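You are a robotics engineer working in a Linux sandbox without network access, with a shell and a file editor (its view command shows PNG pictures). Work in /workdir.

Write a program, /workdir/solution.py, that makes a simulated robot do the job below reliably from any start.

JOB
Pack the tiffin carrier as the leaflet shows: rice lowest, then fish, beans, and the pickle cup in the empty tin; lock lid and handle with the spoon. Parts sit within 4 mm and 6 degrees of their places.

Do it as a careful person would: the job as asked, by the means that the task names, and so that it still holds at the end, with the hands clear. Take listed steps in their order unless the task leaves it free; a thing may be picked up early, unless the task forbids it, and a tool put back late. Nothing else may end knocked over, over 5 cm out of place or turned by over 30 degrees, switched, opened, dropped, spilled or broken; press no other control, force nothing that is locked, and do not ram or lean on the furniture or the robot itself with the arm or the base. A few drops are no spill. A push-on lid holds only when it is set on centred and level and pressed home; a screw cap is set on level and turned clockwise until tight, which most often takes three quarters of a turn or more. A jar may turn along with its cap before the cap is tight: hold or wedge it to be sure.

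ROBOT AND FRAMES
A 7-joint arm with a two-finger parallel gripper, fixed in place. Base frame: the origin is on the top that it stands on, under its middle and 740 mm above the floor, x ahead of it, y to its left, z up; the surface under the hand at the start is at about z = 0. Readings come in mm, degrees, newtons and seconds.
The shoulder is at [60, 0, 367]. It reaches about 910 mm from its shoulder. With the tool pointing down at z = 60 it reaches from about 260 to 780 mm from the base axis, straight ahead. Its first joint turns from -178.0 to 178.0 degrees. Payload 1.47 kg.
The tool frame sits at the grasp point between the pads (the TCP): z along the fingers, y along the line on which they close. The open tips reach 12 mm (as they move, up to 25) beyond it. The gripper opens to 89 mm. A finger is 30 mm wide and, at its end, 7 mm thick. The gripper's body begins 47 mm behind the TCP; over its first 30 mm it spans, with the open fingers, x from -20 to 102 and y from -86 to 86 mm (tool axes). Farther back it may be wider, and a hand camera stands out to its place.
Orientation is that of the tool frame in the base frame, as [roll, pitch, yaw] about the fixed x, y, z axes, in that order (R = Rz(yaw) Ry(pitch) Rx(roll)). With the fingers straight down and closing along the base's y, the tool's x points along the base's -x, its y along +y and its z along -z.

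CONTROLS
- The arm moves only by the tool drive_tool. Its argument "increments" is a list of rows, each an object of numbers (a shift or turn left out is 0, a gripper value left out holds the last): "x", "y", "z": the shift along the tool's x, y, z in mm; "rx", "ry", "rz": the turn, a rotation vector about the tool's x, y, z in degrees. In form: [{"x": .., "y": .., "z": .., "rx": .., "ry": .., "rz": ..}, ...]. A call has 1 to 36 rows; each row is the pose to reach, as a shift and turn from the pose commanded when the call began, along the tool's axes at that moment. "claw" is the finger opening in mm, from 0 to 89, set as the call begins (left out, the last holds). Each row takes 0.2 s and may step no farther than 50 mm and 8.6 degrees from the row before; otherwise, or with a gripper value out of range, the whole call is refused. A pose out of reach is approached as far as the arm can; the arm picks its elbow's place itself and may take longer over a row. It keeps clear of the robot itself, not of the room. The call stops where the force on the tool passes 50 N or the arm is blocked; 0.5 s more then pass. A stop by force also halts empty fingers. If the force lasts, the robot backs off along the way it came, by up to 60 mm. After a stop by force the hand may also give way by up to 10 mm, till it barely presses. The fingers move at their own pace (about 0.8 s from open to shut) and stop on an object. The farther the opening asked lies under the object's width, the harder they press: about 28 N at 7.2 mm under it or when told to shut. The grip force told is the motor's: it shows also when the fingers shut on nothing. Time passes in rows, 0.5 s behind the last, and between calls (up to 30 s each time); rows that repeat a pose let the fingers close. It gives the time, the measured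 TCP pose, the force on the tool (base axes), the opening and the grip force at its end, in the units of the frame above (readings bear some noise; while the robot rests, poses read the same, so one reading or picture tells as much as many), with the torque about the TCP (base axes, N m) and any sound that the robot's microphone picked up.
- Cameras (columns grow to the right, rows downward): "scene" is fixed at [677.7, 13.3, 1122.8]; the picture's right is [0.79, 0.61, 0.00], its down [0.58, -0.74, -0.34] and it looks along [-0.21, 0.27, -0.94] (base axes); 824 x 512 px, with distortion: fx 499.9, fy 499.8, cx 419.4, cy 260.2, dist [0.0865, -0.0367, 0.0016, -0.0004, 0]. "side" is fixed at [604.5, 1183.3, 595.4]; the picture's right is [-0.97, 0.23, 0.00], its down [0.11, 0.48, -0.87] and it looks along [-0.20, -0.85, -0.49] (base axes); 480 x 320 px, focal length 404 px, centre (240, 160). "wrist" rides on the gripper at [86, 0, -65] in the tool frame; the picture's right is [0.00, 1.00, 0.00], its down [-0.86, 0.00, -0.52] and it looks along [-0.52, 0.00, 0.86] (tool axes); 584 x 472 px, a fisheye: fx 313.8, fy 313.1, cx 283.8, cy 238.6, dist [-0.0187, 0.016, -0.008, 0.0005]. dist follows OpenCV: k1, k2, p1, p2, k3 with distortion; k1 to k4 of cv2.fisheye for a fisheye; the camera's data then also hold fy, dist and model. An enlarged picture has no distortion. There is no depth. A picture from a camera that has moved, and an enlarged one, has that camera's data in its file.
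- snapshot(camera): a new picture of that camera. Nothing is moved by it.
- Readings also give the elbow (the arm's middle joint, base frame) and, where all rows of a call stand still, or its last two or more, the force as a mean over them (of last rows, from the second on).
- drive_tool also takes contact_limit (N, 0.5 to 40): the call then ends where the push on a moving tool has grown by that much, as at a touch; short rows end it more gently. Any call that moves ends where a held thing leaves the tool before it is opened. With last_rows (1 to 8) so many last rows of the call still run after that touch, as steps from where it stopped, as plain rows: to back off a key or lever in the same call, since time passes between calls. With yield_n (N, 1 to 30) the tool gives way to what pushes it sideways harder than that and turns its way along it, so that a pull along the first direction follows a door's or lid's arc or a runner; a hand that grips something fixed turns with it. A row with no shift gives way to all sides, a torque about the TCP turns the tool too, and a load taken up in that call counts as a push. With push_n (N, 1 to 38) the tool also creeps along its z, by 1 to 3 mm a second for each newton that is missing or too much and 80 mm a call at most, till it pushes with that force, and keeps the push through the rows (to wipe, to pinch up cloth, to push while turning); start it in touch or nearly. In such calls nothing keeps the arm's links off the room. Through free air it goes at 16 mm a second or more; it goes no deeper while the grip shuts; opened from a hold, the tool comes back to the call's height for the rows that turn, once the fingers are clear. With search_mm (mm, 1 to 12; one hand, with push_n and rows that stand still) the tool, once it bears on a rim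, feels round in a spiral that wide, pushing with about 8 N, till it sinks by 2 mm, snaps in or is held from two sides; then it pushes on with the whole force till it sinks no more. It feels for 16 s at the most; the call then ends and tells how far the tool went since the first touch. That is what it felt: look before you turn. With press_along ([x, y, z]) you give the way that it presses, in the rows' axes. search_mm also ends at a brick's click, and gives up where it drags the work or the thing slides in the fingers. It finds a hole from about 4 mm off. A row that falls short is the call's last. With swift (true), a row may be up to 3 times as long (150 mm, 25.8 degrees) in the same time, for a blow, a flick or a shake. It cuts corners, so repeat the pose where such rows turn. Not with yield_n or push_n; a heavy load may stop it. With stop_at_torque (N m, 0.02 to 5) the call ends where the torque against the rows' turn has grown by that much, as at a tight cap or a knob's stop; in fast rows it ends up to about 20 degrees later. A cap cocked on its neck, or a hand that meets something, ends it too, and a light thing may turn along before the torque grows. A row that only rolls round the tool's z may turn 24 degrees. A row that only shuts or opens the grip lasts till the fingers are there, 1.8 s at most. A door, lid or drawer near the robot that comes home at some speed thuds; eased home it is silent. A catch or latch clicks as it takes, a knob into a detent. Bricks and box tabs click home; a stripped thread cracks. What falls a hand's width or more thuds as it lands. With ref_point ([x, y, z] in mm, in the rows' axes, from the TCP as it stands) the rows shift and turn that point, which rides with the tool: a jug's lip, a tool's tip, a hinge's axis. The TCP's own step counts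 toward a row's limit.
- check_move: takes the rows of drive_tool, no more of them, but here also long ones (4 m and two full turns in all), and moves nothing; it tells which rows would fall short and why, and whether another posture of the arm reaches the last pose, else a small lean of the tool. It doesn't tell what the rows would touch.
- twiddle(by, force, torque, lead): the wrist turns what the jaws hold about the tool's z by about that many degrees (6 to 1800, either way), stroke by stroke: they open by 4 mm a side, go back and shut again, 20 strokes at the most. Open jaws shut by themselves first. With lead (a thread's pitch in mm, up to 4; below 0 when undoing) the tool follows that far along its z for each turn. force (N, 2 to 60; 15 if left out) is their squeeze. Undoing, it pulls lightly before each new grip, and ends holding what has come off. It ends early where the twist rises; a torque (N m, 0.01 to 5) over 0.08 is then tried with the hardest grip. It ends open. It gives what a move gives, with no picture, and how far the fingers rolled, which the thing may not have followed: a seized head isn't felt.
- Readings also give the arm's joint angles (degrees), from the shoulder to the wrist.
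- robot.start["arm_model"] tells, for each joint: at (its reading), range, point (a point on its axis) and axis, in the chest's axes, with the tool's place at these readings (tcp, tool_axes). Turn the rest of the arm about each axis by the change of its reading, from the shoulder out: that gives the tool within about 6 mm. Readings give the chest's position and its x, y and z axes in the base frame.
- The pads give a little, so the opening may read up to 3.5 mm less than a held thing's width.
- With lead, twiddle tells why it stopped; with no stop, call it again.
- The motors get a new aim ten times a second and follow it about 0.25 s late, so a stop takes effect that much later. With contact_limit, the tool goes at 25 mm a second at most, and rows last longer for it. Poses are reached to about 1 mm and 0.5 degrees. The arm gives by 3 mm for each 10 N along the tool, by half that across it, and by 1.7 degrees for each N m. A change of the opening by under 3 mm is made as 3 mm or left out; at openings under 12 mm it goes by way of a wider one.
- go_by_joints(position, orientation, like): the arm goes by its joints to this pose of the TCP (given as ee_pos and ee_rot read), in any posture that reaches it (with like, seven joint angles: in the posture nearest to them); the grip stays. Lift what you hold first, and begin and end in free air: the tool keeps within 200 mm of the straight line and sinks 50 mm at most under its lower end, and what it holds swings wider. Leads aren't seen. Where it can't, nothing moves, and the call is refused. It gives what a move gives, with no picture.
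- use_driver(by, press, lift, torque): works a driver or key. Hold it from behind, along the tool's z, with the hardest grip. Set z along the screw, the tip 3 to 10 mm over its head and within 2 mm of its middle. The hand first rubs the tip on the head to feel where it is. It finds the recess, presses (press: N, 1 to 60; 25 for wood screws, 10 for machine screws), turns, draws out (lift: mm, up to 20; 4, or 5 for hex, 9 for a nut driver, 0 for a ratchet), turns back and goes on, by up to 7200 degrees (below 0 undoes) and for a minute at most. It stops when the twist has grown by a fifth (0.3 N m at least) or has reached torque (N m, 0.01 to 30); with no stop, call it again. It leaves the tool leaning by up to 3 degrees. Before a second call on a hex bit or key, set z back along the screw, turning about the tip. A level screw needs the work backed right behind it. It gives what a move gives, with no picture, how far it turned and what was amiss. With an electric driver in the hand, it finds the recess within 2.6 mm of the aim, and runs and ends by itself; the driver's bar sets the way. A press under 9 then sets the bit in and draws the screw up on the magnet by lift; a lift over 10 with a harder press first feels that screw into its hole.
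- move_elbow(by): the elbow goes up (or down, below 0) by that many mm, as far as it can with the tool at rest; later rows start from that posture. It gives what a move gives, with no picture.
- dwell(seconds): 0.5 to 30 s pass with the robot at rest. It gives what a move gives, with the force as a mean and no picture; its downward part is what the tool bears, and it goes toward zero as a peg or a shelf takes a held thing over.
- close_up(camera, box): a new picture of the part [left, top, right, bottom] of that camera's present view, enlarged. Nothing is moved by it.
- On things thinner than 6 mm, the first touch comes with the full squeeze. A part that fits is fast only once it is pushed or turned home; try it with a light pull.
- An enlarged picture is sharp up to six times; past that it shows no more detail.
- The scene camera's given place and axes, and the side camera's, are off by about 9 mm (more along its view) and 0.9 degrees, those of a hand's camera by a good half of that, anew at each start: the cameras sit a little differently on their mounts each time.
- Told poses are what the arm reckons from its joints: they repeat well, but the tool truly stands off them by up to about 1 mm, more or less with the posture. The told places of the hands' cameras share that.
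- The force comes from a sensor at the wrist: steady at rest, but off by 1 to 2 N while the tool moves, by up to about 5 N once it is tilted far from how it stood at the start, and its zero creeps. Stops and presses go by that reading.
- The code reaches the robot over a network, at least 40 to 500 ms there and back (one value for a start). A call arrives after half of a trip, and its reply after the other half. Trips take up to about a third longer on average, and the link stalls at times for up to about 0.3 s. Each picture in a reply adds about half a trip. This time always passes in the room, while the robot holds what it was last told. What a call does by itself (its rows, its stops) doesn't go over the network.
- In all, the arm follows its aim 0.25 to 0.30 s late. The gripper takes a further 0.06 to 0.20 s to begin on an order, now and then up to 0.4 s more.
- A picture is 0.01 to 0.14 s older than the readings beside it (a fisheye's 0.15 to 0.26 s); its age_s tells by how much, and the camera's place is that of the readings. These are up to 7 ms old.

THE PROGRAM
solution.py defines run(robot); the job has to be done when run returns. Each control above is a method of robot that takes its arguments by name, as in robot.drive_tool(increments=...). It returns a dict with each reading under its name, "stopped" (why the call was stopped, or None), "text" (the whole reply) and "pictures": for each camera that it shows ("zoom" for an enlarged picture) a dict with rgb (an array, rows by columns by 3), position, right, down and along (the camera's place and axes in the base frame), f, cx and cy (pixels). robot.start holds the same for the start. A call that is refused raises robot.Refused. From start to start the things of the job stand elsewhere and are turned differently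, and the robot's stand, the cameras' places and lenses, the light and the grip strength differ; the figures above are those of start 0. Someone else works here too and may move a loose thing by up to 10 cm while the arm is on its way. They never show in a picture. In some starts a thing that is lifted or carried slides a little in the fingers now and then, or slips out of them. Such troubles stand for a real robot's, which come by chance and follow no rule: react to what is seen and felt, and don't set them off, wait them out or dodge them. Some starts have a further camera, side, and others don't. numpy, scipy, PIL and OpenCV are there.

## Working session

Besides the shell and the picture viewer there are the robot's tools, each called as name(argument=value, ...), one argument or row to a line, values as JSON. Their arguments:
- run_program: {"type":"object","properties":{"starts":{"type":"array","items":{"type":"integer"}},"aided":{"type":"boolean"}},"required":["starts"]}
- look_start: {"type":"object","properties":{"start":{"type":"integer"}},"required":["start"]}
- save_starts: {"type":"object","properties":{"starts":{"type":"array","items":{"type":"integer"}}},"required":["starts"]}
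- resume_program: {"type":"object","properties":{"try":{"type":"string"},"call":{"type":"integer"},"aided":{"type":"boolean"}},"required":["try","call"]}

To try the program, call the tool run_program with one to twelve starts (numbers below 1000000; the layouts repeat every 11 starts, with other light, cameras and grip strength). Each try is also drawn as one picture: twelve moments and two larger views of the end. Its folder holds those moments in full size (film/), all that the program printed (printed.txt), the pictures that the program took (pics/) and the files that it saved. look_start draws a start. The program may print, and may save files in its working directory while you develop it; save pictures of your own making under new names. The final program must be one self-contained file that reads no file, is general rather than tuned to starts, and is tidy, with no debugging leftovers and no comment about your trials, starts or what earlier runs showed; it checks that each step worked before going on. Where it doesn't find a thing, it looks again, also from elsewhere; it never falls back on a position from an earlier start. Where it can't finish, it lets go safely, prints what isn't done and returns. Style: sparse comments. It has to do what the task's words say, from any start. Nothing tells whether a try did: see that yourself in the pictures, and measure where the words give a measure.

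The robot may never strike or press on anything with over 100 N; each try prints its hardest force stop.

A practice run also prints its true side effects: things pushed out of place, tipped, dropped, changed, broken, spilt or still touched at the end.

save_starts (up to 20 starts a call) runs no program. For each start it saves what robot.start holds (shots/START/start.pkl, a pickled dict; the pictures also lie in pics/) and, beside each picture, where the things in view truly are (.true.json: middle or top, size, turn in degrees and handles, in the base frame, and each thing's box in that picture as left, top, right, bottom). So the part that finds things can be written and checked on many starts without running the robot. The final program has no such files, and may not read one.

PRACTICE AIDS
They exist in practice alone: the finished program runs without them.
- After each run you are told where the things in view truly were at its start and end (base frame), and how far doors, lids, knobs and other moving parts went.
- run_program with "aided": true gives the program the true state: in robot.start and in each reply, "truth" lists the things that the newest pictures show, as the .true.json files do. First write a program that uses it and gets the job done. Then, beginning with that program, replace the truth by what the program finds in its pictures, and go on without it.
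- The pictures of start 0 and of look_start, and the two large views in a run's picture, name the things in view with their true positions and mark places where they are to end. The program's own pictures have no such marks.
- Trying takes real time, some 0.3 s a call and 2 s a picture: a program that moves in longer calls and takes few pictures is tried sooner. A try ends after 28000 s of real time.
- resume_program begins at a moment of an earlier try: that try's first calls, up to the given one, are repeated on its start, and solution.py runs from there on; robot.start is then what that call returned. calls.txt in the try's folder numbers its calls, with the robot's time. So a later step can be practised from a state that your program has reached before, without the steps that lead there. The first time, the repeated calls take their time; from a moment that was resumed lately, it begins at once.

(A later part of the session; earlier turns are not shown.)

```bash
cd /workdir; cat src/a_geom.py src/b_shapes.py src/c_view.py
```

```text
"""Packs the tiffin carrier: rice, fish, beans, empty tin, pickle cup, lid, handle, spoon.

Lengths are in mm and angles in degrees. Poses are 4x4 matrices. A thing's own frame has
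its origin under its middle and its x axis along its ears, uprights or length.
"""
from collections import namedtuple
from contextlib import suppress
from functools import cached_property
from itertools import product

import cv2
import numpy as np
from numpy.linalg import inv, norm
from scipy.ndimage import binary_opening
from scipy.optimize import least_squares
from scipy.spatial import ConvexHull
from scipy.spatial.transform import Rotation

RANDOM = np.random.default_rng(0)


class Trouble(Exception):
    """A step did not work and has to be begun again."""


# ------------------------------------------------------------------ poses and solids

def pose(x=0.0, y=0.0, z=0.0, yaw=0.0, pitch=0.0, roll=0.0):
    T = np.eye(4)
    T[:3, :3] = Rotation.from_euler('ZYX', [yaw, pitch, roll], degrees=True).as_matrix()
    T[:3, 3] = x, y, z
    return T


def lifted(T, height):
    return pose(z=height) @ T


def twist(v):
    T = pose(*v[:3])
    T[:3, :3] = Rotation.from_rotvec(v[3:], degrees=True).as_matrix()
    return T


def untwist(T):
    return np.r_[T[:3, 3], Rotation.from_matrix(T[:3, :3]).as_rotvec(degrees=True)]


def apart(A, B):
    """Distance and angle between two poses."""
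    v = untwist(inv(A) @ B)
    return norm(v[:3]), norm(v[3:])


def apply(T, points):
    return np.asarray(points, float) @ np.swapaxes(T[..., :3, :3], -1, -2) + T[..., None, :3, 3]


def unit(v):
    return v / norm(v, axis=-1, keepdims=True)


def heading(T):
    return np.degrees(np.arctan2(T[1, 0], T[0, 0]))


def wrap(angle, period=360):
    return (angle + period / 2) % period - period / 2


Solid = namedtuple('Solid', 'at half corner')


def box(x, y, z, corner=0.0, at=np.eye(4)):
    spans = np.array([x, y, z], float)
    return Solid(at @ pose(*spans.mean(1)), np.ptp(spans, axis=1) / 2, corner)


def drum(r, z, at=np.eye(4)):
    return box((-r, r), (-r, r), z, r, at)


def moved(solids, T):
    return [s._replace(at=T @ s.at) for s in solids]


def circle(r, z, n=72, ry=None, x=0.0):
    a = np.linspace(0, 2 * np.pi, n + 1)
    return np.c_[x + r * np.cos(a), (ry or r) * np.sin(a), np.full(n + 1, z)]


def hull(solid):
    """Points on the top and bottom of a solid."""
    if solid.corner == solid.half[0]:
        return apply(solid.at, np.vstack([circle(solid.corner, z * solid.half[2], 12) for z in (-1, 1)]))
    return apply(solid.at, solid.half * list(product(np.linspace(-1, 1, 5), (-1, 0, 1), (-1, 1))))


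def gap(solid, points):
    """Signed distance of points from a box with rounded corners."""
    q = np.abs((points - solid.at[:3, 3]) @ solid.at[:3, :3]) - solid.half

    def join(a, b):
        return np.hypot(np.maximum(a, 0), np.maximum(b, 0)) + np.minimum(np.maximum(a, b), 0)
    return join(join(q[..., 0] + solid.corner, q[..., 1] + solid.corner) - solid.corner, q[..., 2])


# ------------------------------------------------------------------ the things

def level(corners, z):
    return np.c_[corners, np.full(len(corners), z)]


def outline(path, bright=1, offset=0.0, step=2.0):
    """Edge samples (point, tangent, offset, bright); the surface lies left of the path."""
    path, rows = np.asarray(path, float), []
    for a, b in zip(path, path[1:]):
        n = max(1, round(norm(b - a) / step))
        rows += [[*(a + (b - a) * (i + 0.5) / n), *(b - a) / norm(b - a), offset, bright] for i in range(n)]
    return np.array(rows)


def wire(path, radius, bright=1):
    return np.vstack([outline(path, bright, radius, 4), outline(path[::-1], bright, radius, 4)])


def shifted(edges, T):
    return np.c_[apply(T, edges[:, :3]), edges[:, 3:6] @ T[:3, :3].T, edges[:, 6:]]


def both_ends(*edges):
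    edges = np.vstack(edges)
    return np.vstack([edges, shifted(edges, pose(yaw=180))])


def ears(z, start=(49.5, 50), outer=(61.2, 13.4), inner=(58.2, 10.5)):
    def bow(x0, x, y):
        return level([(x0, -y), (x, -y), (x, y), (x0, y)], z)
    return both_ends(outline(bow(start[0], *outer), step=1.5), outline(bow(start[1], *inner)[::-1], step=1.5))


def uprights():
    edges = [outline(level([(53.3, -3), (56.1, -3), (56.1, 3), (53.3, 3), (53.3, -3)], 211.3), step=1)]
    for x, s in product((53.3, 56.1), (-1, 1)):
        edges.append(outline([(x, 9 * s, 10), (x, 9 * s, 170)], 0, step=8))
        edges.append(outline([(x, 9 * s, 170), (x, 9 * s, 201), (x, 3 * s, 211.3)], 0))
        edges.append(outline([(x, 0, 190.4), (x, 6 * s, 190.4), (x, 6 * s, 197.2), (x, 0, 197.2)], 0))
    return both_ends(*edges)


def bail(roll=0):
    """The handle's legs and bar; the bar's outline is that seen from above with the handle rolled so far."""
    legs = [wire([(43.8, 11.4 * s, 12), (41.8, 11.6 * s, 31), (33.8, 4.3 * s, 53)], 1.7, 0) for s in (-1, 1)]
    bar = both_ends(shifted(outline(circle(7.2, 0, 24), 0), pose(31, pitch=90)), outline([(-28, 8.5, 0), (28, 8.5, 0)], 0))
    return np.vstack([both_ends(*legs), shifted(bar, pose(z=52.5, roll=-roll))])


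def band(r0, r1):
    return np.vstack([circle(r, 0, 48)[1:, :2] for r in np.linspace(r0, r1, 5)])


def field(x, y, mirror=False):
    points = np.array(list(product(np.linspace(*x, 25), np.linspace(*y, 5))))
    return np.vstack([points, -points]) if mirror else points


def tin(*patches):
    return Shape(np.vstack([wire(circle(48.65, 43.9), 1.4), ears(38.3)]),
                 [drum(50, (0, 44)), box((-61, 61), (-13, 13), (30, 37.5))],
                 [*patches, ('table', 45, band(54, 62))])


def sheet(z):
    return -95 + 148 * z / 265


def stem(z):
    side = [(49, 4.6), (-85.5, 4.6), (TIP, 1.9)]
    return outline(level(side + [(x, -y) for x, y in side[::-1]], z), 0, step=5)


def bowl(scale, step):
    return outline(circle(22.6 * scale, 8, 48, 15.1 * scale, BOWL), 0, step=step)


# edges: for exact fits; solids: for clearance and hiding; patches and turns: for the rough search;
# lie: the thing's pose over the place that the search finds.
Shape = namedtuple('Shape', 'edges solids patches turns lie', defaults=[(0,), np.eye(4)])
BOWL, TIP = 72.4, -93.2
SHAPES = {
    'frame': Shape(np.vstack([outline(circle(59.9, 4.8), step=5), uprights()]),
                   [drum(60, (0, 3)), *(box((x - 1.4, x + 1.4), (-9, 9), (0, 204)) for x in (-54.7, 54.7))],
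                   [('pale', 4, band(5, 45)), ('pale', 4, band(52, 57)), ('table', 4, band(64, 72))]),
    'rice': tin(('pale', 45, band(5, 44)), ('busy', 35, band(3, 25))),
    'fish': tin(('red', 45, band(5, 42))),
    'beans': tin(('green', 45, band(5, 42))),
    'empty': tin(('pale', 45, band(28, 46)), ('plain', 35, band(2, 20))),
    'cup': Shape(wire(circle(22.9, 29, 48), 1.1), [drum(24, (0, 29))],
                 [('red', 30, band(2, 17)), ('table', 30, band(28, 36))]),
    'lid': Shape(np.vstack([outline(circle(50.1, 10), step=4), ears(10.3)]),
                 [drum(50, (0, 9)), box((-61, 61), (-13, 13), (4, 9.5)), drum(9, (9, 25))],
                 [('pale', 10, band(18, 46)), ('dark', 22, band(1, 5)), ('table', 10, band(54, 62))]),
    'handle': Shape(np.vstack([ears(11.6, (0, 0), (61, 13.1), (58.2, 10.8)), bail()]),
                    [box((-61, 61), (-13, 13), (0, 11)), drum(8.6, (-31, 31), pose(z=52.5, pitch=90))],
                    [('dark', 55, field((-28, 28), (-3, 3))), ('table', 12, field((-55, 55), (26, 34), True)),
                     ('busy', 12, field((45, 60), (-12, 12), True)), ('table', 12, field((68, 76), (-12, 12), True))],
                    range(0, 180, 8)),
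    'spoon': Shape(np.vstack([bowl(1, 9), bowl(0.93, 9), stem(7.5)]),
                   [box((-94, 50), (-4.5, 4.5), (5, 7)), box((50, 94), (-15, 15), (0, 7), 15)],
                   [('pale', 8, field((58, 86), (-7, 7))), ('pale', 8, field((-88, 48), (-1.5, 1.5))),
                    ('unpale', 8, field((-45, 45), (10, 16), True)), ('table', 8, field((-90, 90), (26, 32), True))],
                   range(0, 360, 4)),
    'rest': Shape(both_ends(outline(level([(50, -19.8), (60, -19.8), (60, 19.8), (50, 19.8), (50, -19.8)], 18.8), 0)),
                  [box((-62.5, 62.5), (-20, 20), (0, 4)), *(box((x - 5, x + 5), (-20, 20), (0, 19.5)) for x in (-55, 55))],
                  [('brown', 10, field((-56, 56), (9, 16), True)), ('table', 10, field((-56, 56), (28, 34), True)),
                   ('table', 10, field((70, 78), (-18, 18), True))],
                  range(0, 180, 6)),
    'leaflet': Shape(None, [box((-215, 215), (-8, 8), (0, 308), at=pose(y=-95, roll=-29.2)),
                            box((-215, 215), (-40, 4), (0, 268), at=pose(y=97, roll=9.4))],
                     [*((colour, z, field((-200, 200), (sheet(z) - 3, sheet(z) + 3)))
                        for colour, z in (('pale', 10), ('print', 70), ('print', 150), ('pale', 255))),
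                      ('table', 0, field((-200, 200), (-115, -105))),
                      *(('unpale', 60, field((s * 220, s * 235), (sheet(60) - 25, sheet(60) + 25))) for s in (-1, 1))],
                     range(0, 360, 4)),
}

FALLEN = {
    'cup': Shape(np.vstack([outline(circle(23.7, 0, 36), 0), outline(circle(23.7, 29, 36), 0),
                            both_ends(outline([(0, 23.7, 0), (0, 23.7, 29)], 0, step=1))]),
                 SHAPES['cup'].solids,
                 [('pale', 45, field((-10, 10), (-14, 14))), ('table', 35, field((24, 30), (-20, 20), True)),
                  ('table', 24, field((-14, 14), (32, 38), True))],
                 range(0, 180, 15), pose(-14.5, 0, 24, pitch=90)),
    'handle': Shape(np.vstack([shifted(outline(level([(-61, 0), (61, 0), (61, 11.6), (-61, 11.6), (-61, 0)], 13.1)),
                                       pose(roll=90)), bail(-105)]),
                    SHAPES['handle'].solids,
                    [('dark', 12, field((-28, 28), (22, 29))), ('pale', 33, field((-58, 58), (-19, -13))),
                     ('table', 8, field((-30, 30), (2, 11))), ('table', 15, field((-58, 58), (-46, -38)))],
                    range(0, 360, 8), pose(0, -25, 21.8, roll=-105)),
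    'spoon': SHAPES['spoon']._replace(edges=np.vstack([bowl(1, 9), stem(5)]), lie=pose(z=7.7, roll=180)),
}

# ------------------------------------------------------------------ pictures

UNSEEN = 0.4


def soft(x, width):
    return 0.5 + 0.5 * np.tanh(x / width)


def blur(image, sigma):
    return cv2.GaussianBlur(image, (0, 0), sigma)


def sample(image, uv, outside=0.0):
    uv = np.clip(uv, -9, 9999).astype(np.float32)
    return cv2.remap(image, uv[..., 0], uv[..., 1], cv2.INTER_LINEAR, borderValue=outside)


def plan_grid(cell):
    return np.meshgrid(np.arange(-250, 1000, cell), np.arange(-900, 1000, cell))


class View:
    """A picture with its camera, and the solids that stand in the way of it."""

    def __init__(self, picture, correction=np.eye(4), blockers=()):
        self.picture, self.blockers = picture, list(blockers)
        self.told = pose(*picture['position'])
        self.told[:3, :3] = Rotation.from_matrix(np.c_[picture['right'], picture['down'], picture['along']]).as_matrix()
        self.camera = self.told @ correction
        self.size = np.array(picture['rgb'].shape[1::-1])

    def project(self, points, camera=None):
        p, camera = self.picture, self.camera if camera is None else camera
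        X = (points - camera[:3, 3]) @ camera[:3, :3]
        xy = X[..., :2] / np.maximum(X[..., 2:], 1e-3)
        r, k = np.maximum(norm(xy, axis=-1, keepdims=True), 1e-9), p.get('dist')
        if k is not None and p.get('model') == 'fisheye':
            a = np.arctan(r)
            xy = xy / r * a * np.polyval([*k[3::-1], 1], a * a)
        elif k is not None:
            xy = xy * np.polyval([k[1], k[0], 1], np.minimum(r, 1.3) ** 2)
        return xy * [p['f'], p.get('fy', p['f'])] + [p['cx'], p['cy']]

    def sees(self, points, solids=()):
        uv = self.project(points)
        ray = self.camera[:3, 3] - points
        length = norm(ray, axis=1, keepdims=True)
        trail = points[:, None] + (ray / length)[:, None] * np.geomspace(1.5, length, 48, axis=1)
        clear = ((uv > 4) & (uv < self.size - 5)).all(1)
        for solid in [*solids, *self.blockers]:
            clear &= gap(solid, trail).min(1) > -0.7
        return clear

    @cached_property
    def log(self):
        return np.log(blur(self.picture['rgb'].astype(np.float32), 0.8) + 8)

    @cached_property
    def colours(self):
        """How well each pixel matches each colour; the table sets white balance and exposure."""
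        red, light, blue = np.moveaxis(self.log, 2, 0)
        green, warm = light - (red + blue) / 2, (red - blue) / 2
        table = (green > 0.14) & (np.abs(warm) < 0.2)
        if table.any():
            warm, light = warm - np.median(warm[table]), light - np.median(light[table])
        detail = blur(np.abs(light - blur(light, 2)), 2)
        noise = np.median(detail[table]) if table.any() else 0.0
        grey = soft(0.12 - green, 0.04) * soft(0.26 - warm, 0.06)
        maps = dict(table=soft(green - 0.11, 0.04) * soft(0.14 - warm, 0.05),
                    pale=grey * soft(light + 0.3, 0.12),
                    dark=soft(0.16 - green, 0.06) * soft(0.3 - warm, 0.08) * soft(-0.3 - light, 0.15),
                    red=soft(warm - 0.5, 0.12) * soft(0.25 - green, 0.1),
                    brown=soft(warm - 0.25, 0.08) * soft(0.15 - green, 0.06),
                    green=soft(green - 0.18, 0.08) * soft(warm - 0.13, 0.05),
                    busy=soft(detail - noise - 0.012, 0.012))
        maps.update(unpale=1 - maps['pale'], plain=1 - maps['busy'],
                    print=maps['pale'] * np.minimum(1, 2.5 * blur(maps['busy'], 8)))
        return maps

    def table_sides(self):
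        """The edges of the table top as rows (a, b, c): a x + b y + c is how far a point lies beyond."""
        x, y = plan_grid(8)
        green = sample(self.colours['table'], self.project(np.dstack([x, y, 0 * x]))) > 0.5
        green = binary_opening(green, iterations=3)
        return ConvexHull(np.c_[x[green], y[green]]).equations

    def search(self, patches, yaws, solids, z0, cell):
        """The few best places for a pattern of colour patches, as (score, pose)."""
        hidden = np.zeros(self.size[::-1], np.uint8)
        for solid in [*solids, *self.blockers]:
            uv = np.clip(self.project(hull(solid)), -2000, 2000).astype(np.int32)
            cv2.fillConvexPoly(hidden, cv2.convexHull(uv), 1)
        x, y = plan_grid(cell)
        plans = [sample(np.where(hidden, UNSEEN, self.colours[colour]).astype(np.float32),
                        self.project(np.dstack([x, y, np.full(x.shape, z0 + z)])), UNSEEN) for colour, z, _ in patches]
        best, turn = np.zeros(x.shape, np.float32), np.zeros(x.shape)
        for yaw in yaws:
            score = 1.0
            for plan, (_, _, points) in zip(plans, patches):
                cells = np.rint(points @ pose(yaw=yaw)[:2, :2].T / cell).astype(int)
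                n = np.abs(cells).max()
                kernel = np.zeros((2 * n + 1, 2 * n + 1), np.float32)
                np.add.at(kernel, (cells[:, 1] + n, cells[:, 0] + n), 1 / len(cells))
                score = score * cv2.filter2D(plan, -1, kernel)
            turn[score > best] = yaw
            best = np.maximum(best, score)
        found = []
        for _ in range(4):
            i = np.unravel_index(best.argmax(), best.shape)
            found.append((float(best[i]), pose(x[i], y[i], z0, turn[i])))
            best[np.hypot(x - x[i], y - y[i]) < 60] = 0
        return found
```

```bash
cd /workdir; cat src/d_fit.py src/e_plan.py src/f_arm.py
```

```text
# ------------------------------------------------------------------ exact fits to edges

Fit = namedtuple('Fit', 'pose support edges pixels')
FLAT = np.array([1, 1, 0, 0, 0, 1.0])


def trace(view, edges):
    """Pixel, outward normal and pixels per mm of edge samples given in the base frame."""
    uv = view.project(edges[:, :3])
    along = view.project(edges[:, :3] + 0.1 * edges[:, 3:6]) - uv
    normal = along[:, ::-1] * [-1, 1] / (norm(along, axis=1, keepdims=True) + 1e-9)
    scale = view.picture['f'] / ((edges[:, :3] - view.camera[:3, 3]) @ view.camera[:3, 2])
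    return uv + normal * (scale * edges[:, 6])[:, None], normal, scale


def crossings(view, uv, normal, bright, span):
    """Strength and exact place of the edges met along each normal, for steps from -span to span."""
    steps = np.arange(-span - 2, span + 3)
    line = uv[:, None] + steps[:, None] * normal[:, None]
    side = (normal[:, ::-1] * [1, -1])[:, None]
    log = np.mean([sample(view.log, line + k * side, (4, 4, 4)) for k in (-3, -1.5, 0, 1.5, 3)], 0)
    metal = 2 * log.min(2) - 1.2 * log.max(2)
    change = norm(log[:, :-2] - log[:, 2:], axis=2) / np.sqrt(3)
    rise = np.where(bright[:, None] > 0, np.maximum(metal[:, :-2] - metal[:, 2:], 0.25 * change), change)
    a, b, c = rise[:, :-2], rise[:, 1:-1], rise[:, 2:]
    peak = (b > a) & (b >= c)
    return peak * b ** 2 / (b ** 2 + 0.05 ** 2), steps[2:-2] + peak * (c - a) / (4 * b - 2 * a - 2 * c + 1e-9)


def fit(view, edges, solids, guess, spread, pivot=None):
    """Moves a model from its guessed pose onto the picture's edges.

    spread: how far it may be off along and about the axes of pivot (its own, if none).
    """
    pivot, spread = guess if pivot is None else pivot, np.array(spread, float)
    edges = edges[view.sees(apply(guess, edges[:, :3]), moved(solids, guess))]
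    if len(edges) < 25:
        return Fit(guess, 0.0, edges[:0], np.zeros((0, 2)))
    rows, state = np.arange(len(edges)), np.zeros(6)

    def placed(s):
        return pivot @ twist(s * spread) @ inv(pivot) @ guess

    for width in (1, 0.6, 0.35, 0.2, 0.1, 0, 0, 0, 0):
        uv, normal, scale = trace(view, shifted(edges, placed(state)))
        slope = np.stack([((trace(view, shifted(edges, placed(state + 0.01 * e)))[0] - uv) * normal).sum(1) * 100
                          for e in np.eye(6)], 1)
        play = width * np.median(norm(slope, axis=1))
        slack = max(0.3 * play, 0.3 * np.median(scale), 1.0)
        span = int(3 * (play + slack)) + 2
        strength, place = crossings(view, uv, normal, edges[:, 7], span)
        if width:
            near = np.zeros_like(strength)
            for k in range(-int(2 * slack), int(2 * slack) + 1):
                near = np.maximum(near, np.roll(strength, k, 1) * np.exp(-0.5 * (k / slack) ** 2))
            tries = RANDOM.normal(size=(2500, 6)) * width * (spread > 0)
            tries[0] = 0
            score = near[rows, np.clip(np.rint(tries @ slope.T).astype(int) + span, 0, 2 * span)].mean(1)
            state = state + tries[np.argmax(score - 0.002 * ((state + tries) ** 2).sum(1))]
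        else:
            weight = strength * np.exp(-0.5 * (place / slack) ** 2)
            pick = weight.argmax(1)
            weight, miss = weight[rows, pick], place[rows, pick]
            weighted = slope.T * weight / (8 * slack ** 2)
            state = state + np.linalg.solve(weighted @ slope + np.eye(6), weighted @ miss - state)
    good = weight > 0.3
    return Fit(placed(state), weight.mean(), edges[good], (uv + normal * miss[:, None])[good])


def fit_any_turn(view, edges, solids, guess):
    """As fit, for a round thing whose turn is not known."""
    on_circles = np.abs((edges[:, :2] * edges[:, 3:5]).sum(1)) + np.abs(edges[:, 5]) < 1e-6
    centred = fit(view, edges[on_circles], solids, guess, [8, 8, 0, 0, 0, 0]).pose

    def support(T):
        model = shifted(edges, T)
        model = model[view.sees(model[:, :3], moved(solids, T))]
        if len(model) < 25:
            return 0.0
        uv, normal, scale = trace(view, model)
        span = int(np.median(scale)) + 1
        strength, place = crossings(view, uv, normal, model[:, 7], span)
        return (strength * np.exp(-(place / span) ** 2)).max(1).mean()
    turns = sorted((centred @ pose(yaw=yaw) for yaw in range(0, 180, 3)), key=support)
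    return max((fit(view, edges, solids, T, 2 * FLAT) for T in turns[-3:]), key=lambda f: f.support)


def fit_best(view, shape, guesses, spread, pivot):
    """The best fit from several guesses, the likeliest first; pivot is given in the thing's frame."""
    results = [fit(view, shape.edges, shape.solids, T, spread, T @ pivot) for T in guesses]
    best = max(results, key=lambda r: r.support - np.dot([0.003, 0.008], apart(guesses[0], r.pose)))
    return fit(view, shape.edges, shape.solids, best.pose, np.minimum(spread, 1), best.pose @ pivot)


def fit_spoon(view, guess):
    """Fits a spoon on its rest, across it or on the table. Only the bowl's rim tells the right side from the wrong."""
    eye, ends = view.camera[:3, 3], apply(guess, [(BOWL, 0, 7), (TIP, 0, 7)])

    def lying(shape, heights):
        guesses = []
        for pair in [*heights, (21, 21), (7, 22), (7, 45), (21, 2), (32, 6)]:
            bowl, tip = eye + (ends - eye) * ((pair - eye[2]) / (ends[:, 2] - eye[2]))[:, None]
            x, y, z = unit(bowl - tip)
            turn = pose(*bowl, *np.degrees([np.arctan2(y, x), -np.arcsin(z)]))
            guesses.append(turn @ pose(*-shape.lie[:3, 3]) @ shape.lie @ pose(-BOWL, 0, -7))
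        return fit_best(view, shape, guesses, [5, 5, 3, 3, 2.5, 3], pose(BOWL, 0, 7))
    right, wrong = lying(SHAPES['spoon'], [(7, 2), (11, 2)]), lying(FALLEN['spoon'], [(1, 1), (5, 1)])
    return wrong if wrong.support > right.support + 0.16 else right

# ------------------------------------------------------------------ room for the arm

SHOULDER = np.array([60, 0, 367.0])
UPPER_ARM, FOREARM, FOREARM_KINK = 297.7, 351.2, np.radians(12.75)
STAND = [box((-140, 140), (-130, 230), (66, 100)), drum(118, (0, 66)), drum(70, (100, 400), pose(60))]
TABLE = [box((-2000, 2000), (-2000, 2000), (-500, 0))]
BLOCKED = 50.0


def fingertip(opening):
    return np.interp(opening, [30, 48, 60, 89], [25, 23, 21, 12])


def hand_balls(opening):
    """The hand as balls (x, y, z, radius) in the tool frame."""
    tip, y = fingertip(opening), opening / 2
    pairs = [(8, y + 4, tip - 7, 7), (-8, y + 4, tip - 7, 7), (6, y + 8, tip - 25, 11), (-6, y + 8, tip - 25, 11),
             (0, y + 16, tip - 50, 19), (0, 42 + 0.6 * y, -50, 20), (0, 25, -72, 27), (0, 14, -105, 36)]
    return np.vstack([pairs, np.multiply(pairs, [1, -1, 1, 1]),
                      [(0, 0, -145, 47), (0, 0, -195, 50), (0, 0, -247, 52), (90, 0, -76, 25), (62, 0, -105, 14)]])


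def hand_solids(opening):
    tip, y = fingertip(opening), opening / 2
    side = [box((-16, 16), (y - 0.5, y + 9), (tip - 55, tip + 1)), box((-16, 16), (y, y + 17), (tip - 60, tip - 18)),
            box((-16, 16), (y + 5, y + 36), (-70, tip - 42)), box((-16, 16), (y + 5, 64 + 0.6 * y), (-70, -30))]
    return side + moved(side, pose(yaw=180)) + [box((-21, 21), (-52, 52), (-85, -46))]


def arm_shape(tools):
    """Wrist and elbow with the elbow on top, and the arm's limits.

    These tell how far it is from stretched, folded, leaning back, and from a wrist bent up so that the elbow swings out.
    """
    z = tools[:, :3, 2]
    flange = tools[:, :3, 3] - 247 * z
    out = unit((flange - SHOULDER) * [1, 1, 0])
    wrist = flange - 76 * unit(out - z * (out * z).sum(1, keepdims=True))
    span = wrist - SHOULDER
    d = norm(span, axis=1)
    rise = (np.arctan2(span[:, 2], (span * out).sum(1))
            + np.arccos(np.clip((UPPER_ARM ** 2 + d ** 2 - FOREARM ** 2) / (2 * UPPER_ARM * d), -1, 1)))
    elbow = SHOULDER + UPPER_ARM * (out * np.cos(rise)[:, None] + np.outer(np.sin(rise), [0, 0, 1]))
    slope = np.arctan2((wrist - elbow)[:, 2], ((wrist - elbow) * out).sum(1)) - FOREARM_KINK
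    bend = (z * out).sum(1) * np.sin(slope) - z[:, 2] * np.cos(slope)
    askew = np.abs(np.cross(out, z)[:, 2]).clip(0, 0.4)
    return wrist, elbow, np.c_[641 - d, d - 142, 200 + UPPER_ARM * np.cos(rise), 75 + 100 * bend - 210 * askew]


def polar(T):
    """Tool poses as bearing, radius, height, spin of the wrist, and the tilt as pitch and roll."""
    x, y, z = (T[..., :3, 3] - SHOULDER * [1, 1, 0]).T
    yaw = np.degrees(np.arctan2(T[..., 1, 0] + T[..., 0, 1], T[..., 0, 0] - T[..., 1, 1]))
    tilt = Rotation.from_euler('z', -yaw, degrees=True) * Rotation.from_matrix(T[..., :3, :3] * [1, -1, -1])
    roll, pitch, _ = tilt.as_rotvec(degrees=True).T
    bearing = np.degrees(np.arctan2(y, x))
    return np.array([bearing, np.hypot(x, y), z, wrap(yaw - bearing), pitch, roll])


def from_polar(q):
    bearing, radius, height, spin, pitch, roll = np.atleast_2d(q).T
    tilt = Rotation.from_rotvec(np.c_[roll, pitch, 0 * roll], degrees=True)
    T = np.tile(np.eye(4), (len(spin), 1, 1))
    T[:, :3, :3] = (Rotation.from_euler('z', bearing + spin, degrees=True) * tilt).as_matrix() * [1, -1, -1]
    T[:, :3, 3] = np.c_[SHOULDER[0] + radius * np.cos(np.radians(bearing)), radius * np.sin(np.radians(bearing)), height]
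    return T


def progress(knots):
    """Way gone at each knot of a polar path; a degree of turn counts as 3 mm or more."""
    step = np.diff(knots, axis=0)
    shift = norm(np.c_[np.radians(step[:, 0]) * np.maximum(knots[1:, 1], knots[:-1, 1]), step[:, 1:3]], axis=1)
    turn = norm(np.c_[step[:, 0] + step[:, 3], step[:, 4:]], axis=1)
    return np.r_[0, np.cumsum(np.hypot(shift, 3 * turn) + 1e-6)]


def along(knots, ways):
    return from_polar(np.stack([np.interp(ways, progress(knots), column) for column in knots.T], 1))


def brink(sides, points):
    """0 for points well inside the table's sides, 1 at its edge, more beyond."""
    return np.clip(1 + (points[..., :2] @ sides[:, :2].T + sides[:, 2]).max(-1) / 220, 0, 2) ** 2


class Room:
    """Obstacles, each as (solids, clearance wished for), as met by the hand and its load."""

    def __init__(self, obstacles, opening, load=(), sides=None):
        self.obstacles, self.sides = [solids for solids, _ in obstacles], sides
        self.wish = np.array([wish for _, wish in obstacles] + [25, 40, 130, 30], float)
        self.load = np.vstack([np.zeros((0, 3)), *map(hull, load)])
        self.balls = np.vstack([hand_balls(opening), np.insert(self.load, 3, 1, axis=1)])

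    def clearance(self, tools):
        wrist, elbow, limits = arm_shape(tools)
        forearm = wrist[:, None] + (elbow - wrist)[:, None] * np.linspace(0, 0.6, 4)[:, None]
        points = np.hstack([apply(tools, self.balls[:, :3]), forearm])
        radii = np.r_[self.balls[:, 3], [52] * 4]
        return np.c_[np.transpose([np.min([(gap(s, points) - radii).min(1) for s in solids], 0)
                                   for solids in self.obstacles]), limits]

    def cramp(self, clearance, least):
        return (np.clip(1 - clearance / self.wish, 0, 2) ** 2 + BLOCKED * (clearance < least)).sum(1)

    def risk(self, tools):
        """How much harm the load would do if it fell: it is best low, far from the edge and not over other things."""
        if not len(self.load):
            return 0.0
        points = apply(tools, self.load[::3])
        shadow = points * [1, 1, 0] + [0, 0, 12]
        over = np.min([gap(s, shadow).min(1) for solids in self.obstacles for s in solids], 0) < 10
        fall = (10 + points[..., 2].min(1).clip(0)) / 25
        return np.mean(fall * (1 + 3 * brink(self.sides, points.mean(1))) + 4 * over)

    def cost(self, *tools):
        """How awkward the worst of these tool poses is, BLOCKED or more if it can't be taken; each may be an array."""
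        flat = np.reshape(tools, (-1, 4, 4))
        wrist, elbow, _ = arm_shape(flat)
        spin, lead = np.abs(polar(flat)[3]), wrist - elbow
        turn = np.degrees(np.abs(np.arctan2((flat[:, :3, 1] * lead).sum(1), (flat[:, :3, 0] * lead).sum(1))))
        twisted = (flat[:, 2, 2] > -0.82) & (np.maximum(spin, turn) > 145)
        costs = self.cramp(self.clearance(flat), 2) + 0.2 * (spin / 180) ** 2 + (spin / 175) ** 12 + BLOCKED * twisted
        return costs.reshape(np.shape(tools)[:-2]).max(0)

    def route(self, start, goal):
        """Polar knots of a short, roomy and safe way between two polar poses."""
        ends = self.clearance(from_polar([start, goal])).min(0)
        least = np.minimum(ends, np.minimum(0.6 * self.wish, 22)) - 2
        if (self.clearance(from_polar(goal)) < -3).any():
            raise Trouble('the place is out of reach')

        def price(knots, limit):
            length = progress(knots)[-1]
            if length >= limit:
                return np.inf, False
            tools = along(knots, np.linspace(0, length, int(length / 14) + 3))
            cramp = self.cramp(self.clearance(tools), least)
            return length * (1 + 8 * cramp.mean() + self.risk(tools)), cramp.max() < BLOCKED

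        def draft(shares):
            return start + (goal - start) * np.r_[0, shares, 1][:, None]
        best = draft([0.25, 0.5, 0.75])
        lowest, free = price(best, np.inf)
        if free and (lowest < 1.1 * progress(best)[-1] or progress(best)[-1] < 60):
            return best
        for i in range(900):
            if free and i >= (300 if len(self.load) else 120):
                return best
            if i % 300 < 50:
                knots = draft(np.sort(RANDOM.random(3) ** [2, 1, 0.3]))
                knots[1:4, 2] = RANDOM.choice([start[2], goal[2]]) + RANDOM.uniform(0, 160) * RANDOM.random(3)
            else:
                knots = best.copy()
            nudge = RANDOM.normal(size=(3, 4)) * [8, 60, 50, 10] * RANDOM.random((3, 1)) ** 3
            knots[1:4, :4] += nudge
            knots[1:4, 3] = np.clip(knots[1:4, 3], min(start[3], goal[3], -150), max(start[3], goal[3], 150))
            cost, clear = price(knots, lowest)
            if cost < lowest:
                best, lowest, free = knots, cost, clear
        if not free:
            raise Trouble('no free way')
        return best

# ------------------------------------------------------------------ the robot

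class Arm:
    def __init__(self, robot):
        self.robot = robot
        self.read(robot.start)
        self.lens = View(robot.start['pictures']['wrist'])
        self.mount = inv(self.tool) @ self.lens.told
        self.correction, self.scene_shift = np.eye(4), np.eye(4)

    def read(self, reply):
        self.tool = pose(*reply['ee_pos'], *reply['ee_rot'][::-1])
        self.opening, self.force = reply['grip_width'], np.array(reply['ft_force'], float)
        self.joints, self.elbow = reply['joint angles'], np.array(reply['elbow'], float)

    def drive(self, path, **options):
        """Runs a row for each pose. False if the robot stopped early."""
        path = list(path)
        while path:
            rows = [untwist(inv(self.tool) @ T) for T in path[:34]]
            rows = rows[:next((i for i, row in enumerate(rows) if norm(row[3:]) > 160), len(rows))]
            aim, path = path[len(rows) - 1], path[len(rows):]
            rows += [] if path else rows[-1:] * 2
            reply = self.robot.drive_tool(
                increments=[dict(zip(('x', 'y', 'z', 'rx', 'ry', 'rz'), row.tolist())) for row in rows], **options)
            self.read(reply)
            if reply['stopped']:
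                return False
            shift, turn = apart(self.tool, aim)
            if shift > 9 or turn > 3:
                raise Trouble('the arm fell short')
        return True

    def line(self, goal, step=15, **options):
        shift, turn = apart(self.tool, goal)
        n = int(max(shift / step, turn / min(6, step / 2))) + 1
        way = untwist(inv(self.tool) @ goal)
        return self.drive([self.tool @ twist(way * (i + 1) / n) for i in range(n)], **options)

    def settle(self, goal, step=15):
        for _ in range(3):
            shift, turn = apart(self.tool, goal)
            if shift < 0.35 and turn < 0.2:
                return
            if not self.line(goal, step):
                raise Trouble('the arm was stopped')

    def travel(self, goal, room):
        start = polar(self.tool)
        start[3] = wrap(start[3] + self.joints[6]) - self.joints[6]
        knots = room.route(start, polar(goal))
        length = progress(knots)[-1]
        ways, speed = [0], 0
        while ways[-1] < length:
            speed = min(speed + 6, 24, 4 + np.sqrt(8 * (length - ways[-1])))
            ways.append(ways[-1] + speed)
        path = along(knots, ways[1:])
        rows = 30 if path[:, 2, 2].max() < -0.8 else 8
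        for leg in np.array_split(path, len(path) // rows + 1):
            if not self.drive(leg):
                raise Trouble('the arm was stopped')
            self.raise_elbow()

    def raise_elbow(self):
        if arm_shape(self.tool[None])[1][0, 2] - self.elbow[2] > 15 and abs(self.joints[6]) < 150:
            self.read(self.robot.move_elbow(by=300))

    def untangle(self):
        """Back to the plain posture; only for an empty hand in free air."""
        bearing, _, _, spin, _, _ = polar(self.tool)
        if abs(self.joints[2]) > 40 or abs(self.joints[4]) > 60:
            turn = Rotation.from_matrix(self.tool[:3, :3]).as_euler('xyz', degrees=True)
            self.read(self.robot.go_by_joints(position=self.tool[:3, 3].tolist(), orientation=turn.tolist(),
                                              like=[float(bearing), 0, 0, 110, 0, 70, float(-spin)]))

    def grip(self, opening):
        self.read(self.robot.drive_tool(increments=[{}] * 4, claw=float(opening)))

    def preview(self, tool, blockers=()):
        """The hand camera's view from this tool pose, to judge what it would show."""
        view = View(self.lens.picture, blockers=moved([*hand_solids(self.opening), *blockers], tool))
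        view.camera = tool @ self.mount @ self.correction
        return view

    def scene(self):
        view = View(self.robot.snapshot(camera='scene')['pictures']['scene'])
        view.camera = self.scene_shift @ view.told
        return view

    def snapshot(self, blockers=()):
        picture = self.robot.snapshot(camera='wrist')['pictures']['wrist']
        return View(picture, self.correction, self.preview(self.tool, blockers).blockers)

    def close_up(self, points, margin, blockers=()):
        """An enlarged picture of these points from the hand camera, with margin mm around them."""
        view = self.preview(self.tool, blockers)
        uv = view.project(np.vstack([points + step for step in margin * np.vstack([np.eye(3), -np.eye(3)])]))
        low, high = np.clip(uv.min(0), 0, view.size - 60), np.clip(uv.max(0), 0, view.size)
        corners = [*map(int, low), *map(int, np.maximum(high, low + 60))]
        picture = self.robot.close_up(camera='wrist', box=corners)['pictures']['zoom']
        return View(picture, self.correction, view.blockers)
```

```bash
cd /workdir; sed -n 1,340p src/g_job.py
```

```text
# ------------------------------------------------------------------ the job

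def hold(x, y, z, depth, yaw=0, lean=0, roll=0):
    """The tool pose that has the thing's point (x, y, z) between the pads, depth beyond the TCP."""
    return pose(x, y, z, yaw, lean, 180 + roll) @ pose(z=-depth)


# opening, width, release: the jaws before, during and after the grip; creep: how far they feel on for the table;
# righting: for a fallen thing, the tool poses in the thing's frame by which it is put down upright.
Grip = namedtuple('Grip', 'awkward tool opening width release creep righting', defaults=[0, ()])


def wall_grips(bearings, leans):
    return [Grip(abs(lean) / 40, pose(yaw=side + bearing) @ hold(0, 47.4, 45 + abs(lean) / 6, 9, yaw, lean), 26, 5.5, 18)
            for side, bearing, yaw, lean in product((0, 180), bearings, (0, 180), leans)]


def cup_grips(leans):
    return [Grip(abs(lean) / 40, hold(0, 0, 15 + abs(lean) / 5, 14, yaw, lean), 68, 47.4, 57)
            for yaw, lean in product(range(0, 360, 30), leans)]


def cup_turners():
    """Grips across a cup that lies on its side; only from its open end can it be stood up."""
    tools = [(lean, hold(0, 0, np.interp(lean, (50, 110), (25, 12)), 14, roll, -lean) @ pose(yaw=yaw))
             for lean, roll, yaw in product((35, 50, 65, 90, 120), (0, 18, -18), (0, 180))]
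    return [Grip(0, tool, 60, 47.4, 60, 0, [tool] * (lean < 70)) for lean, tool in tools]


def knob_grips(leans):
    return [Grip(abs(lean) / 40, hold(0, 0, 20 + abs(lean) / 4, 19, yaw, lean), 40, 17.4, 34)
            for yaw, lean in product(range(0, 360, 30), leans)]


def bar_grips(leans):
    return [Grip(np.hypot(lean, roll) / 40, hold(0, 0, 52, 8, yaw, lean, roll), 40, 16.4, 34)
            for yaw, lean, roll in product((0, 180), leans, (0, 14, -14, 27, -27))]


def bowl_grips():
    """Best deep, and leaning so that the camera sees the tip."""
    return [Grip((11 - bite) / 8 + abs(15 - lean) / 60, hold(BOWL, 0, 7, 25 - bite, 0, lean), 42, 29.4, 42)
            for lean, bite in product((15, 8, 0), (11, 8, 6))]


def stem_grips(side, depth):
    return [Grip(0.3 + abs(x - 10) / 60 + abs(lean) / 8,
                 pose(z=6.25, roll=side) @ hold(x, 0, abs(lean) / 6, depth, yaw, lean), 24, 8.8, 20, 8)
            for x, yaw, lean in product((30, 10, -25, -70), (0, 180), (0, 20, -20))]


def spoon_turners():
    """Grips on an upturned bowl. The spoon is stood on its tip, and pivots in the fingers as it is laid down."""
    def tool(lean, yaw):
        return pose(BOWL, 0, 7, 0, lean, 180) @ pose(6, 0, -17, yaw)
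    return [Grip(abs(lean - 35) / 40, tool(180 - lean, yaw), 44, 29.4, 42, 0,
                 [pose(TIP, 0, 5, pitch=-rise) @ pose(-TIP, 0, -5) @ tool(pitch + rise, yaw)
                  for rise, pitch in zip((71, 60, 46, 28, 10), np.linspace(109 - lean, 38, 5))])
            for lean, yaw in product((35, 20, 5), (0, 180))]


def base_grips():
    return [Grip(0.5 + abs(lean) / 40, pose(roll=90) @ hold(x, 5.8, 0, 25, yaw, -lean if yaw else lean), 30, 11.4, 24)
            for (x, lean), yaw in product(((0, 0), (60, 30), (-60, -30), (58, 50), (-58, -50)), (0, 180))]


def handle_turners():
    """Grips on the bar of a handle that lies on its side. It is let go leaning a little, and tips upright."""
    tools = [pose(z=52.5, roll=87) @ hold(0, -1.5, 0, 27, yaw) for yaw in (0, 180)]
    return [Grip(0, tool, 24, 16.4, 30, 8, [pose(z=3, roll=-13) @ tool @ pose(z=5)]) for tool in tools]


# seat: height in the carrier; grips: those that do for packing; spare: those that only do for moving it;
# fallen: those for a part that has fallen over.
Part = namedtuple('Part', 'seat grips spare fallen', defaults=[()])
PARTS = {
    **{name: Part(4 + 40 * i, wall_grips([0], (0, 9, -9)), wall_grips((0, 25, -25, 50, -50), (18, -18, 30, -30, 40, -40)))
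       for i, name in enumerate(('rice', 'fish', 'beans', 'empty'))},
    'cup': Part(129, cup_grips((0, 14, -14)), cup_grips((30, -30, -45)), cup_turners()),
    'lid': Part(164, knob_grips((0, 12, -12)), knob_grips((28, -28, -42))),
    'handle': Part(177, bar_grips((0, 14, -14, 27, -27)), bar_grips((45, -45)), base_grips() + handle_turners()),
    'spoon': Part(185, bowl_grips(), stem_grips(0, 26.5), stem_grips(180, 28.5) + spoon_turners()),
}
SHIFTY = ('cup', 'spoon')
SURE, FIRST_SIGHT = 0.42, {'spoon': 0.68, 'rest': 0.55}
SPINS = (0, 60, -60, 120, -120)
UPRIGHTS = SHAPES['frame'].solids[1:]
WINDOW = pose(54.7, 0, 193.8)
SPOON_SHIFT = 13.5
SPOON_HOME = WINDOW[0, 3] - TIP - SPOON_SHIFT + 0.5


def threaded(side, pitch, depth):
    """The spoon on the carrier with its tip depth past the near window; it levels out as it goes in."""
    return pose(yaw=side) @ WINDOW @ pose(pitch=pitch * np.clip(1 - depth / 40, 0, 1)) @ pose(-TIP - depth, 0, -6.25)


def cheapest(options):
    return min(options, key=lambda option: option[0])


class Job:
    def __init__(self, robot):
        self.robot, self.arm = robot, Arm(robot)
        self.at, self.packed = {}, {}
        self.held, self.grip, self.grasp = None, None, None
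        self.lost, self.tried, self.nudged = set(), [], []
        self.sides = View(robot.start['pictures']['scene']).table_sides()
        self.calibrated = False

    # ---- what is where

    def carrier(self):
        """The frame with what is packed on it."""
        frame = SHAPES['frame']
        top = [name for name in self.packed if name not in ('cup', 'handle', 'spoon')][-1:]
        patches = [(colour, z + PARTS[name].seat, points) for name in top
                   for colour, z, points in SHAPES[name].patches if colour != 'plain']
        top += [name for name in ('handle', 'spoon') if name in self.packed]
        return Shape(np.vstack([frame.edges, *(shifted(SHAPES[name].edges, self.packed[name]) for name in top)]),
                     frame.solids + [s for name, T in self.packed.items() for s in moved(SHAPES[name].solids, T)],
                     patches or frame.patches)

    def shape(self, name):
        return self.carrier() if name == 'frame' else FALLEN[name] if self.fallen(name) else SHAPES[name]

    def fallen(self, name):
        return name in FALLEN and name in self.at and self.at[name][2, 2] < 0.5

    def solids(self, name):
        return moved(self.shape(name).solids, self.at[name]) if name in self.at else []

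    def load(self):
        return moved(SHAPES[self.held].solids, self.grasp) if self.held else []

    def on_carrier(self, name):
        return name in PARTS and name in self.at and norm(self.at[name][:2, 3] - self.at['frame'][:2, 3]) < 40

    def around(self, *skip, **wishes):
        wishes = {'frame': 30, 'leaflet': 45, 'rest': 15, **wishes}
        return [(STAND, 25)] + [(self.solids(name), wishes.get(name, 25)) for name in self.at if name not in (*skip, self.held)]

    def room(self):
        return Room(self.around(frame=80) + [(TABLE, 18 if self.held else 90)], self.arm.opening, self.load(), self.sides)

    def travel(self, goal):
        self.arm.travel(goal, self.room())

    def candidates(self, view, name):
        shapes = [self.carrier() if name == 'frame' else SHAPES[name]]
        if name in self.lost and name in FALLEN and name != 'spoon':
            shapes.append(FALLEN[name])
        others = [other for other in self.at if self.packed and (other == 'frame') != (name == 'frame')]
        solids = [s for other in others for s in self.solids(other)]
        found = [(score, T @ shape.lie) for shape in shapes for score, T in
                 view.search(shape.patches, shape.turns, solids, 10 * (name == 'spoon'), 8 if name == 'leaflet' else 4)]
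        return sorted(found, key=lambda item: -item[0])

    def sightings(self, names):
        """Likely places of things in both cameras' pictures, as (score, name, pose)."""
        near, far = ({name: self.candidates(view, name) for name in names}
                     for view in (self.arm.snapshot(), self.arm.scene()))
        offsets = [near[n][0][1][:3, 3] - far[n][0][1][:3, 3] for n in names if near[n][0][0] > 0.5 < far[n][0][0]]
        offsets = [offset for offset in offsets if norm(offset) < 50]
        offset = pose(*np.median(offsets, 0)) if offsets else np.eye(4)
        self.arm.scene_shift = offset @ self.arm.scene_shift
        return ([(score, name, T) for name in names for score, T in near[name]]
                + [(score, name, offset @ T) for name in names for score, T in far[name]])

    def survey(self, wanted=()):
        """Brings the places of all loose things up to date, from as many lookouts as the wanted ones take."""
        known = dict(self.at)
        fixed = [name for name in known if self.calibrated and (name == 'frame' or self.on_carrier(name))]
        names = [name for name in SHAPES if name not in (*self.packed, *fixed)]
        found = [(0.3 if name in wanted else 0.5, name, known[name]) for name in names if name in known]
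        for turn in (-20, 20, -45, 0):
            self.travel(from_polar([polar(known['frame'])[0] + turn, 450, 380, 0, -20, 0])[0])
            self.arm.untangle()
            if self.calibrated and not self.measure('frame'):
                self.spot('frame')
            for score, name, T in self.sightings(names):
                stayed = self.calibrated and name in known and norm(T[:2, 3] - known[name][:2, 3]) < 25 and score > 0.3
                found.append((score + 0.2, name, known[name]) if stayed else (score, name, T))
            best = {name: (1, self.at[name]) for name in fixed}
            for score, name, T in sorted(found, key=lambda item: -item[0]):
                rivals = [other for n, (_, other) in best.items() if {n, name} != {'spoon', 'rest'}]
                if name not in best and score >= 0.3 and all(norm(T[:2, 3] - other[:2, 3]) > 45 for other in rivals):
                    best[name] = score, T
            self.at.update({name: T for name, (_, T) in best.items()})
            if all(name in best and best[name][0] > 0.5 for name in wanted):
                return

    def viewpoint(self, name, spins=SPINS, angle=14):
        """A tool pose from which the hand camera sees the thing at that angle from the fingers."""
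        target = lifted(self.at[name], 110 if name == 'frame' else 25)
        bearing, room, options = polar(target)[0], self.room(), []
        for spin, lean, far in product(spins, (-14, 0, 14, -28), (0, 60)):
            tool = (pose(*target[:3, 3], bearing + spin, lean, 180) @ pose(pitch=-angle)
                    @ pose(z=-(310 if name == 'frame' else 270) - far) @ pose(pitch=angle) @ pose(*-self.arm.mount[:3, 3]))
            options.append((room.cost(tool) + ((lean + angle) / 45) ** 2 + far / 400, tool))
        return cheapest(options)[1]

    def measure(self, name, rough=False):
        """Fits a thing at rest in a close-up from where the hand is; tells whether it is there."""
        shape, guess, spread = self.shape(name), self.at[name], 5 if rough else 3
        view = self.arm.close_up(apply(guess, shape.edges[:, :3]), 8 + 2 * spread, self.load())
        if name != 'frame':
            view.blockers += moved(UPRIGHTS, self.at['frame']) if self.on_carrier(name) else self.solids('frame')
        if name == 'spoon' and rough:
            result = fit_spoon(view, guess)
        elif name == 'spoon':
            result = fit_best(view, shape, [guess], [3, 3, 3, 3, 2.5, 3], pose(BOWL, 0, 7))
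        elif self.fallen(name):
            turns = (0, 12, -12, 24, -24) if rough else (0,)
            result = fit_best(view, shape, [guess @ inv(shape.lie) @ pose(yaw=turn) @ shape.lie for turn in turns],
                              [spread, spread, 1.5, 2, 1.5, spread], inv(shape.lie))
        else:
            if rough and len(shape.turns) == 1 and name != 'cup':
                guess, spread = fit_any_turn(view, shape.edges, shape.solids, guess).pose, 1.5
            result = fit(view, shape.edges, shape.solids, guess, [spread, spread, 0.7, 0, 0, spread * (name != 'cup')])
            if name == 'frame' and self.packed and result.support > SURE:
                result = fit(view, SHAPES['frame'].edges, shape.solids, result.pose, [1, 1, 0.5, 0, 0, 1])
            result = result._replace(pose=lifted(result.pose, guess[2, 3] - result.pose[2, 3]))
        there = result.support > (FIRST_SIGHT.get(name, SURE) if rough else SURE)
        if there:
            self.at[name] = result.pose
        return there

    def nearby(self, name):
        """Rough poses of what looks like the thing from where the hand is; near its last known place first."""
        found = [(norm(T[:2, 3] - self.at[name][:2, 3]) / 600 - score, T)
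                 for score, T in self.candidates(self.arm.snapshot(self.load()), name) if score > 0.2]
        return [T for _, T in sorted(found, key=lambda item: item[0])]

    def spot(self, name):
        last = self.at[name]
        for T in self.nearby(name)[:2]:
            self.at[name] = T
            if self.measure(name, rough=True):
                return True
        self.at[name] = last
        return False

    def find(self, name):
        for spins in (SPINS, SPINS[1:], SPINS[3:]):
            if spins != SPINS:
                self.lost.add(name)
                self.survey([name])
            if name in self.at:
                self.travel(self.viewpoint(name, spins))
                if self.on_carrier(name) and self.measure(name) or self.spot(name):
                    return
        raise Trouble(f'the {name} is not to be seen')

    def calibrate(self):
        """Finds how the hand camera really sits on its mount, from views of the bare frame."""
        self.survey(SHAPES)
        shape, shots = SHAPES['frame'], []
        for spin, angle in ((0, 14), (0, 24), (95, 22), (95, 6), (-95, 14)):
            self.travel(self.viewpoint('frame', (spin,), angle))
            guess = self.at['frame'] if shots else [*self.nearby('frame'), self.at['frame']][0]
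            view = self.arm.close_up(apply(guess, shape.edges[:, :3]), 25)
            guess = guess if shots else fit_any_turn(view, shape.edges, shape.solids, guess).pose
            result = fit_best(view, shape, [lifted(guess, z) for z in (0, 6, -6, 12, -12, 18, -18)],
                              [6, 6, 3, 0.5, 0.5, 2], pose(z=110))
            if result.support < SURE:
                raise Trouble('the frame is not to be seen')
            self.at['frame'] = pose(*result.pose[:2, 3], 0, heading(result.pose))
            shots.append((view, result))

        def misses(x):
            rows = [x[:6] / [3, 3, 7, 0.5, 0.5, 0.5]]
            for view, result in shots:
                frame = self.at['frame'] @ pose(x[6], x[7], 0, x[8])
                seen = inv(view.camera) @ result.pose
                error = untwist(inv(frame @ pose(z=110)) @ view.told @ twist(x[:6]) @ seen @ pose(z=110))
                rows.append(error / [0.4, 0.4, 0.6, 0.15, 0.15, 0.2])
            return np.concatenate(rows)
        solution = least_squares(misses, np.zeros(9), loss='soft_l1')
        if np.abs(solution.fun).max() > 8:
            raise Trouble('the frame has moved')
        self.arm.correction = twist(solution.x[:6])
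        self.at['frame'] = self.at['frame'] @ pose(*solution.x[6:8], 0, solution.x[8])
        self.calibrated = True

    # ---- taking

    def placing(self, name, grasp, release):
        """The best way to bring a part held like this to its seat, as (cost, its poses on the carrier in turn)."""
        frame = self.at['frame']
        if name == 'spoon':
            room = Room(self.around(name, frame=10), release)
            ways = [(-pitch / 40 + brink(self.sides, (frame @ threaded(side, 0, -22))[:3, 3]),
                     [threaded(side, pitch, depth) for depth in (-22, 0, 20, 40, SPOON_HOME)])
                    for side, pitch in product((0, 180), (0, -8, -15, -22))]
        else:
            room = Room(self.around(name, 'frame') + [(moved(UPRIGHTS, frame), 15)], release)
            ways = [(0, [pose(z=z, yaw=yaw) for z in (222, 180, PARTS[name].seat)])
                    for yaw in range(0, 360, 30 if name == 'cup' else 180)]
        return cheapest((extra + room.cost(*(frame @ T @ inv(grasp) for T in way)), way) for extra, way in ways)

    def reach_cost(self, name, tool, grip, inside=False):
        """How awkward it is to bring the open hand to a tool pose, or to each of many."""
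        if inside:
            obstacles = self.around(name, 'frame') + [(moved(UPRIGHTS, self.at['frame']), 15)]
        else:
            obstacles = self.around(name, rest=5 if name == 'spoon' else 15) + [(TABLE, 4)]
        return grip.awkward + Room(obstacles, grip.opening).cost(tool, tool @ pose(z=-45), lifted(tool, 20))

    def ranked(self, name, grips):
        """The grips by which the part can be taken where it lies, as (cost, grip), best first."""
        options = [(self.reach_cost(name, self.at[name] @ grip.tool, grip, self.on_carrier(name)), grip) for grip in grips]
        return sorted((option for option in options if option[0] < BLOCKED), key=lambda option: option[0])

    def packing_cost(self, name, grip):
        return self.placing(name, inv(grip.tool), grip.release)[0]

    def grab(self, name, grip):
        """Puts the open fingers at their place on the thing, after a last look, and shuts them."""
        arm = self.arm
        arm.grip(grip.opening)
        self.travel(self.at[name] @ grip.tool @ pose(z=-45))
        if not self.measure(name):
            raise Trouble(f'the {name} has moved')
        goal = self.at[name] @ grip.tool
        arm.settle(goal @ pose(z=-45))
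        if not arm.line(goal, 4, contact_limit=4) and apart(arm.tool, goal)[0] > grip.creep / 2:
            raise Trouble(f'the fingers met something at the {name}')
        if grip.creep:
            arm.line(goal @ pose(z=grip.creep), 0.6, contact_limit=2.5)
        self.grip, self.grasp = grip, inv(arm.tool) @ self.at[name] if grip.creep else inv(grip.tool)
        arm.grip(0)
        if not self.still_held():
            arm.grip(grip.opening)
            raise Trouble(f'the fingers missed the {name}')
        self.held = name

    def take(self, name, grip):
        self.grab(name, grip)
```

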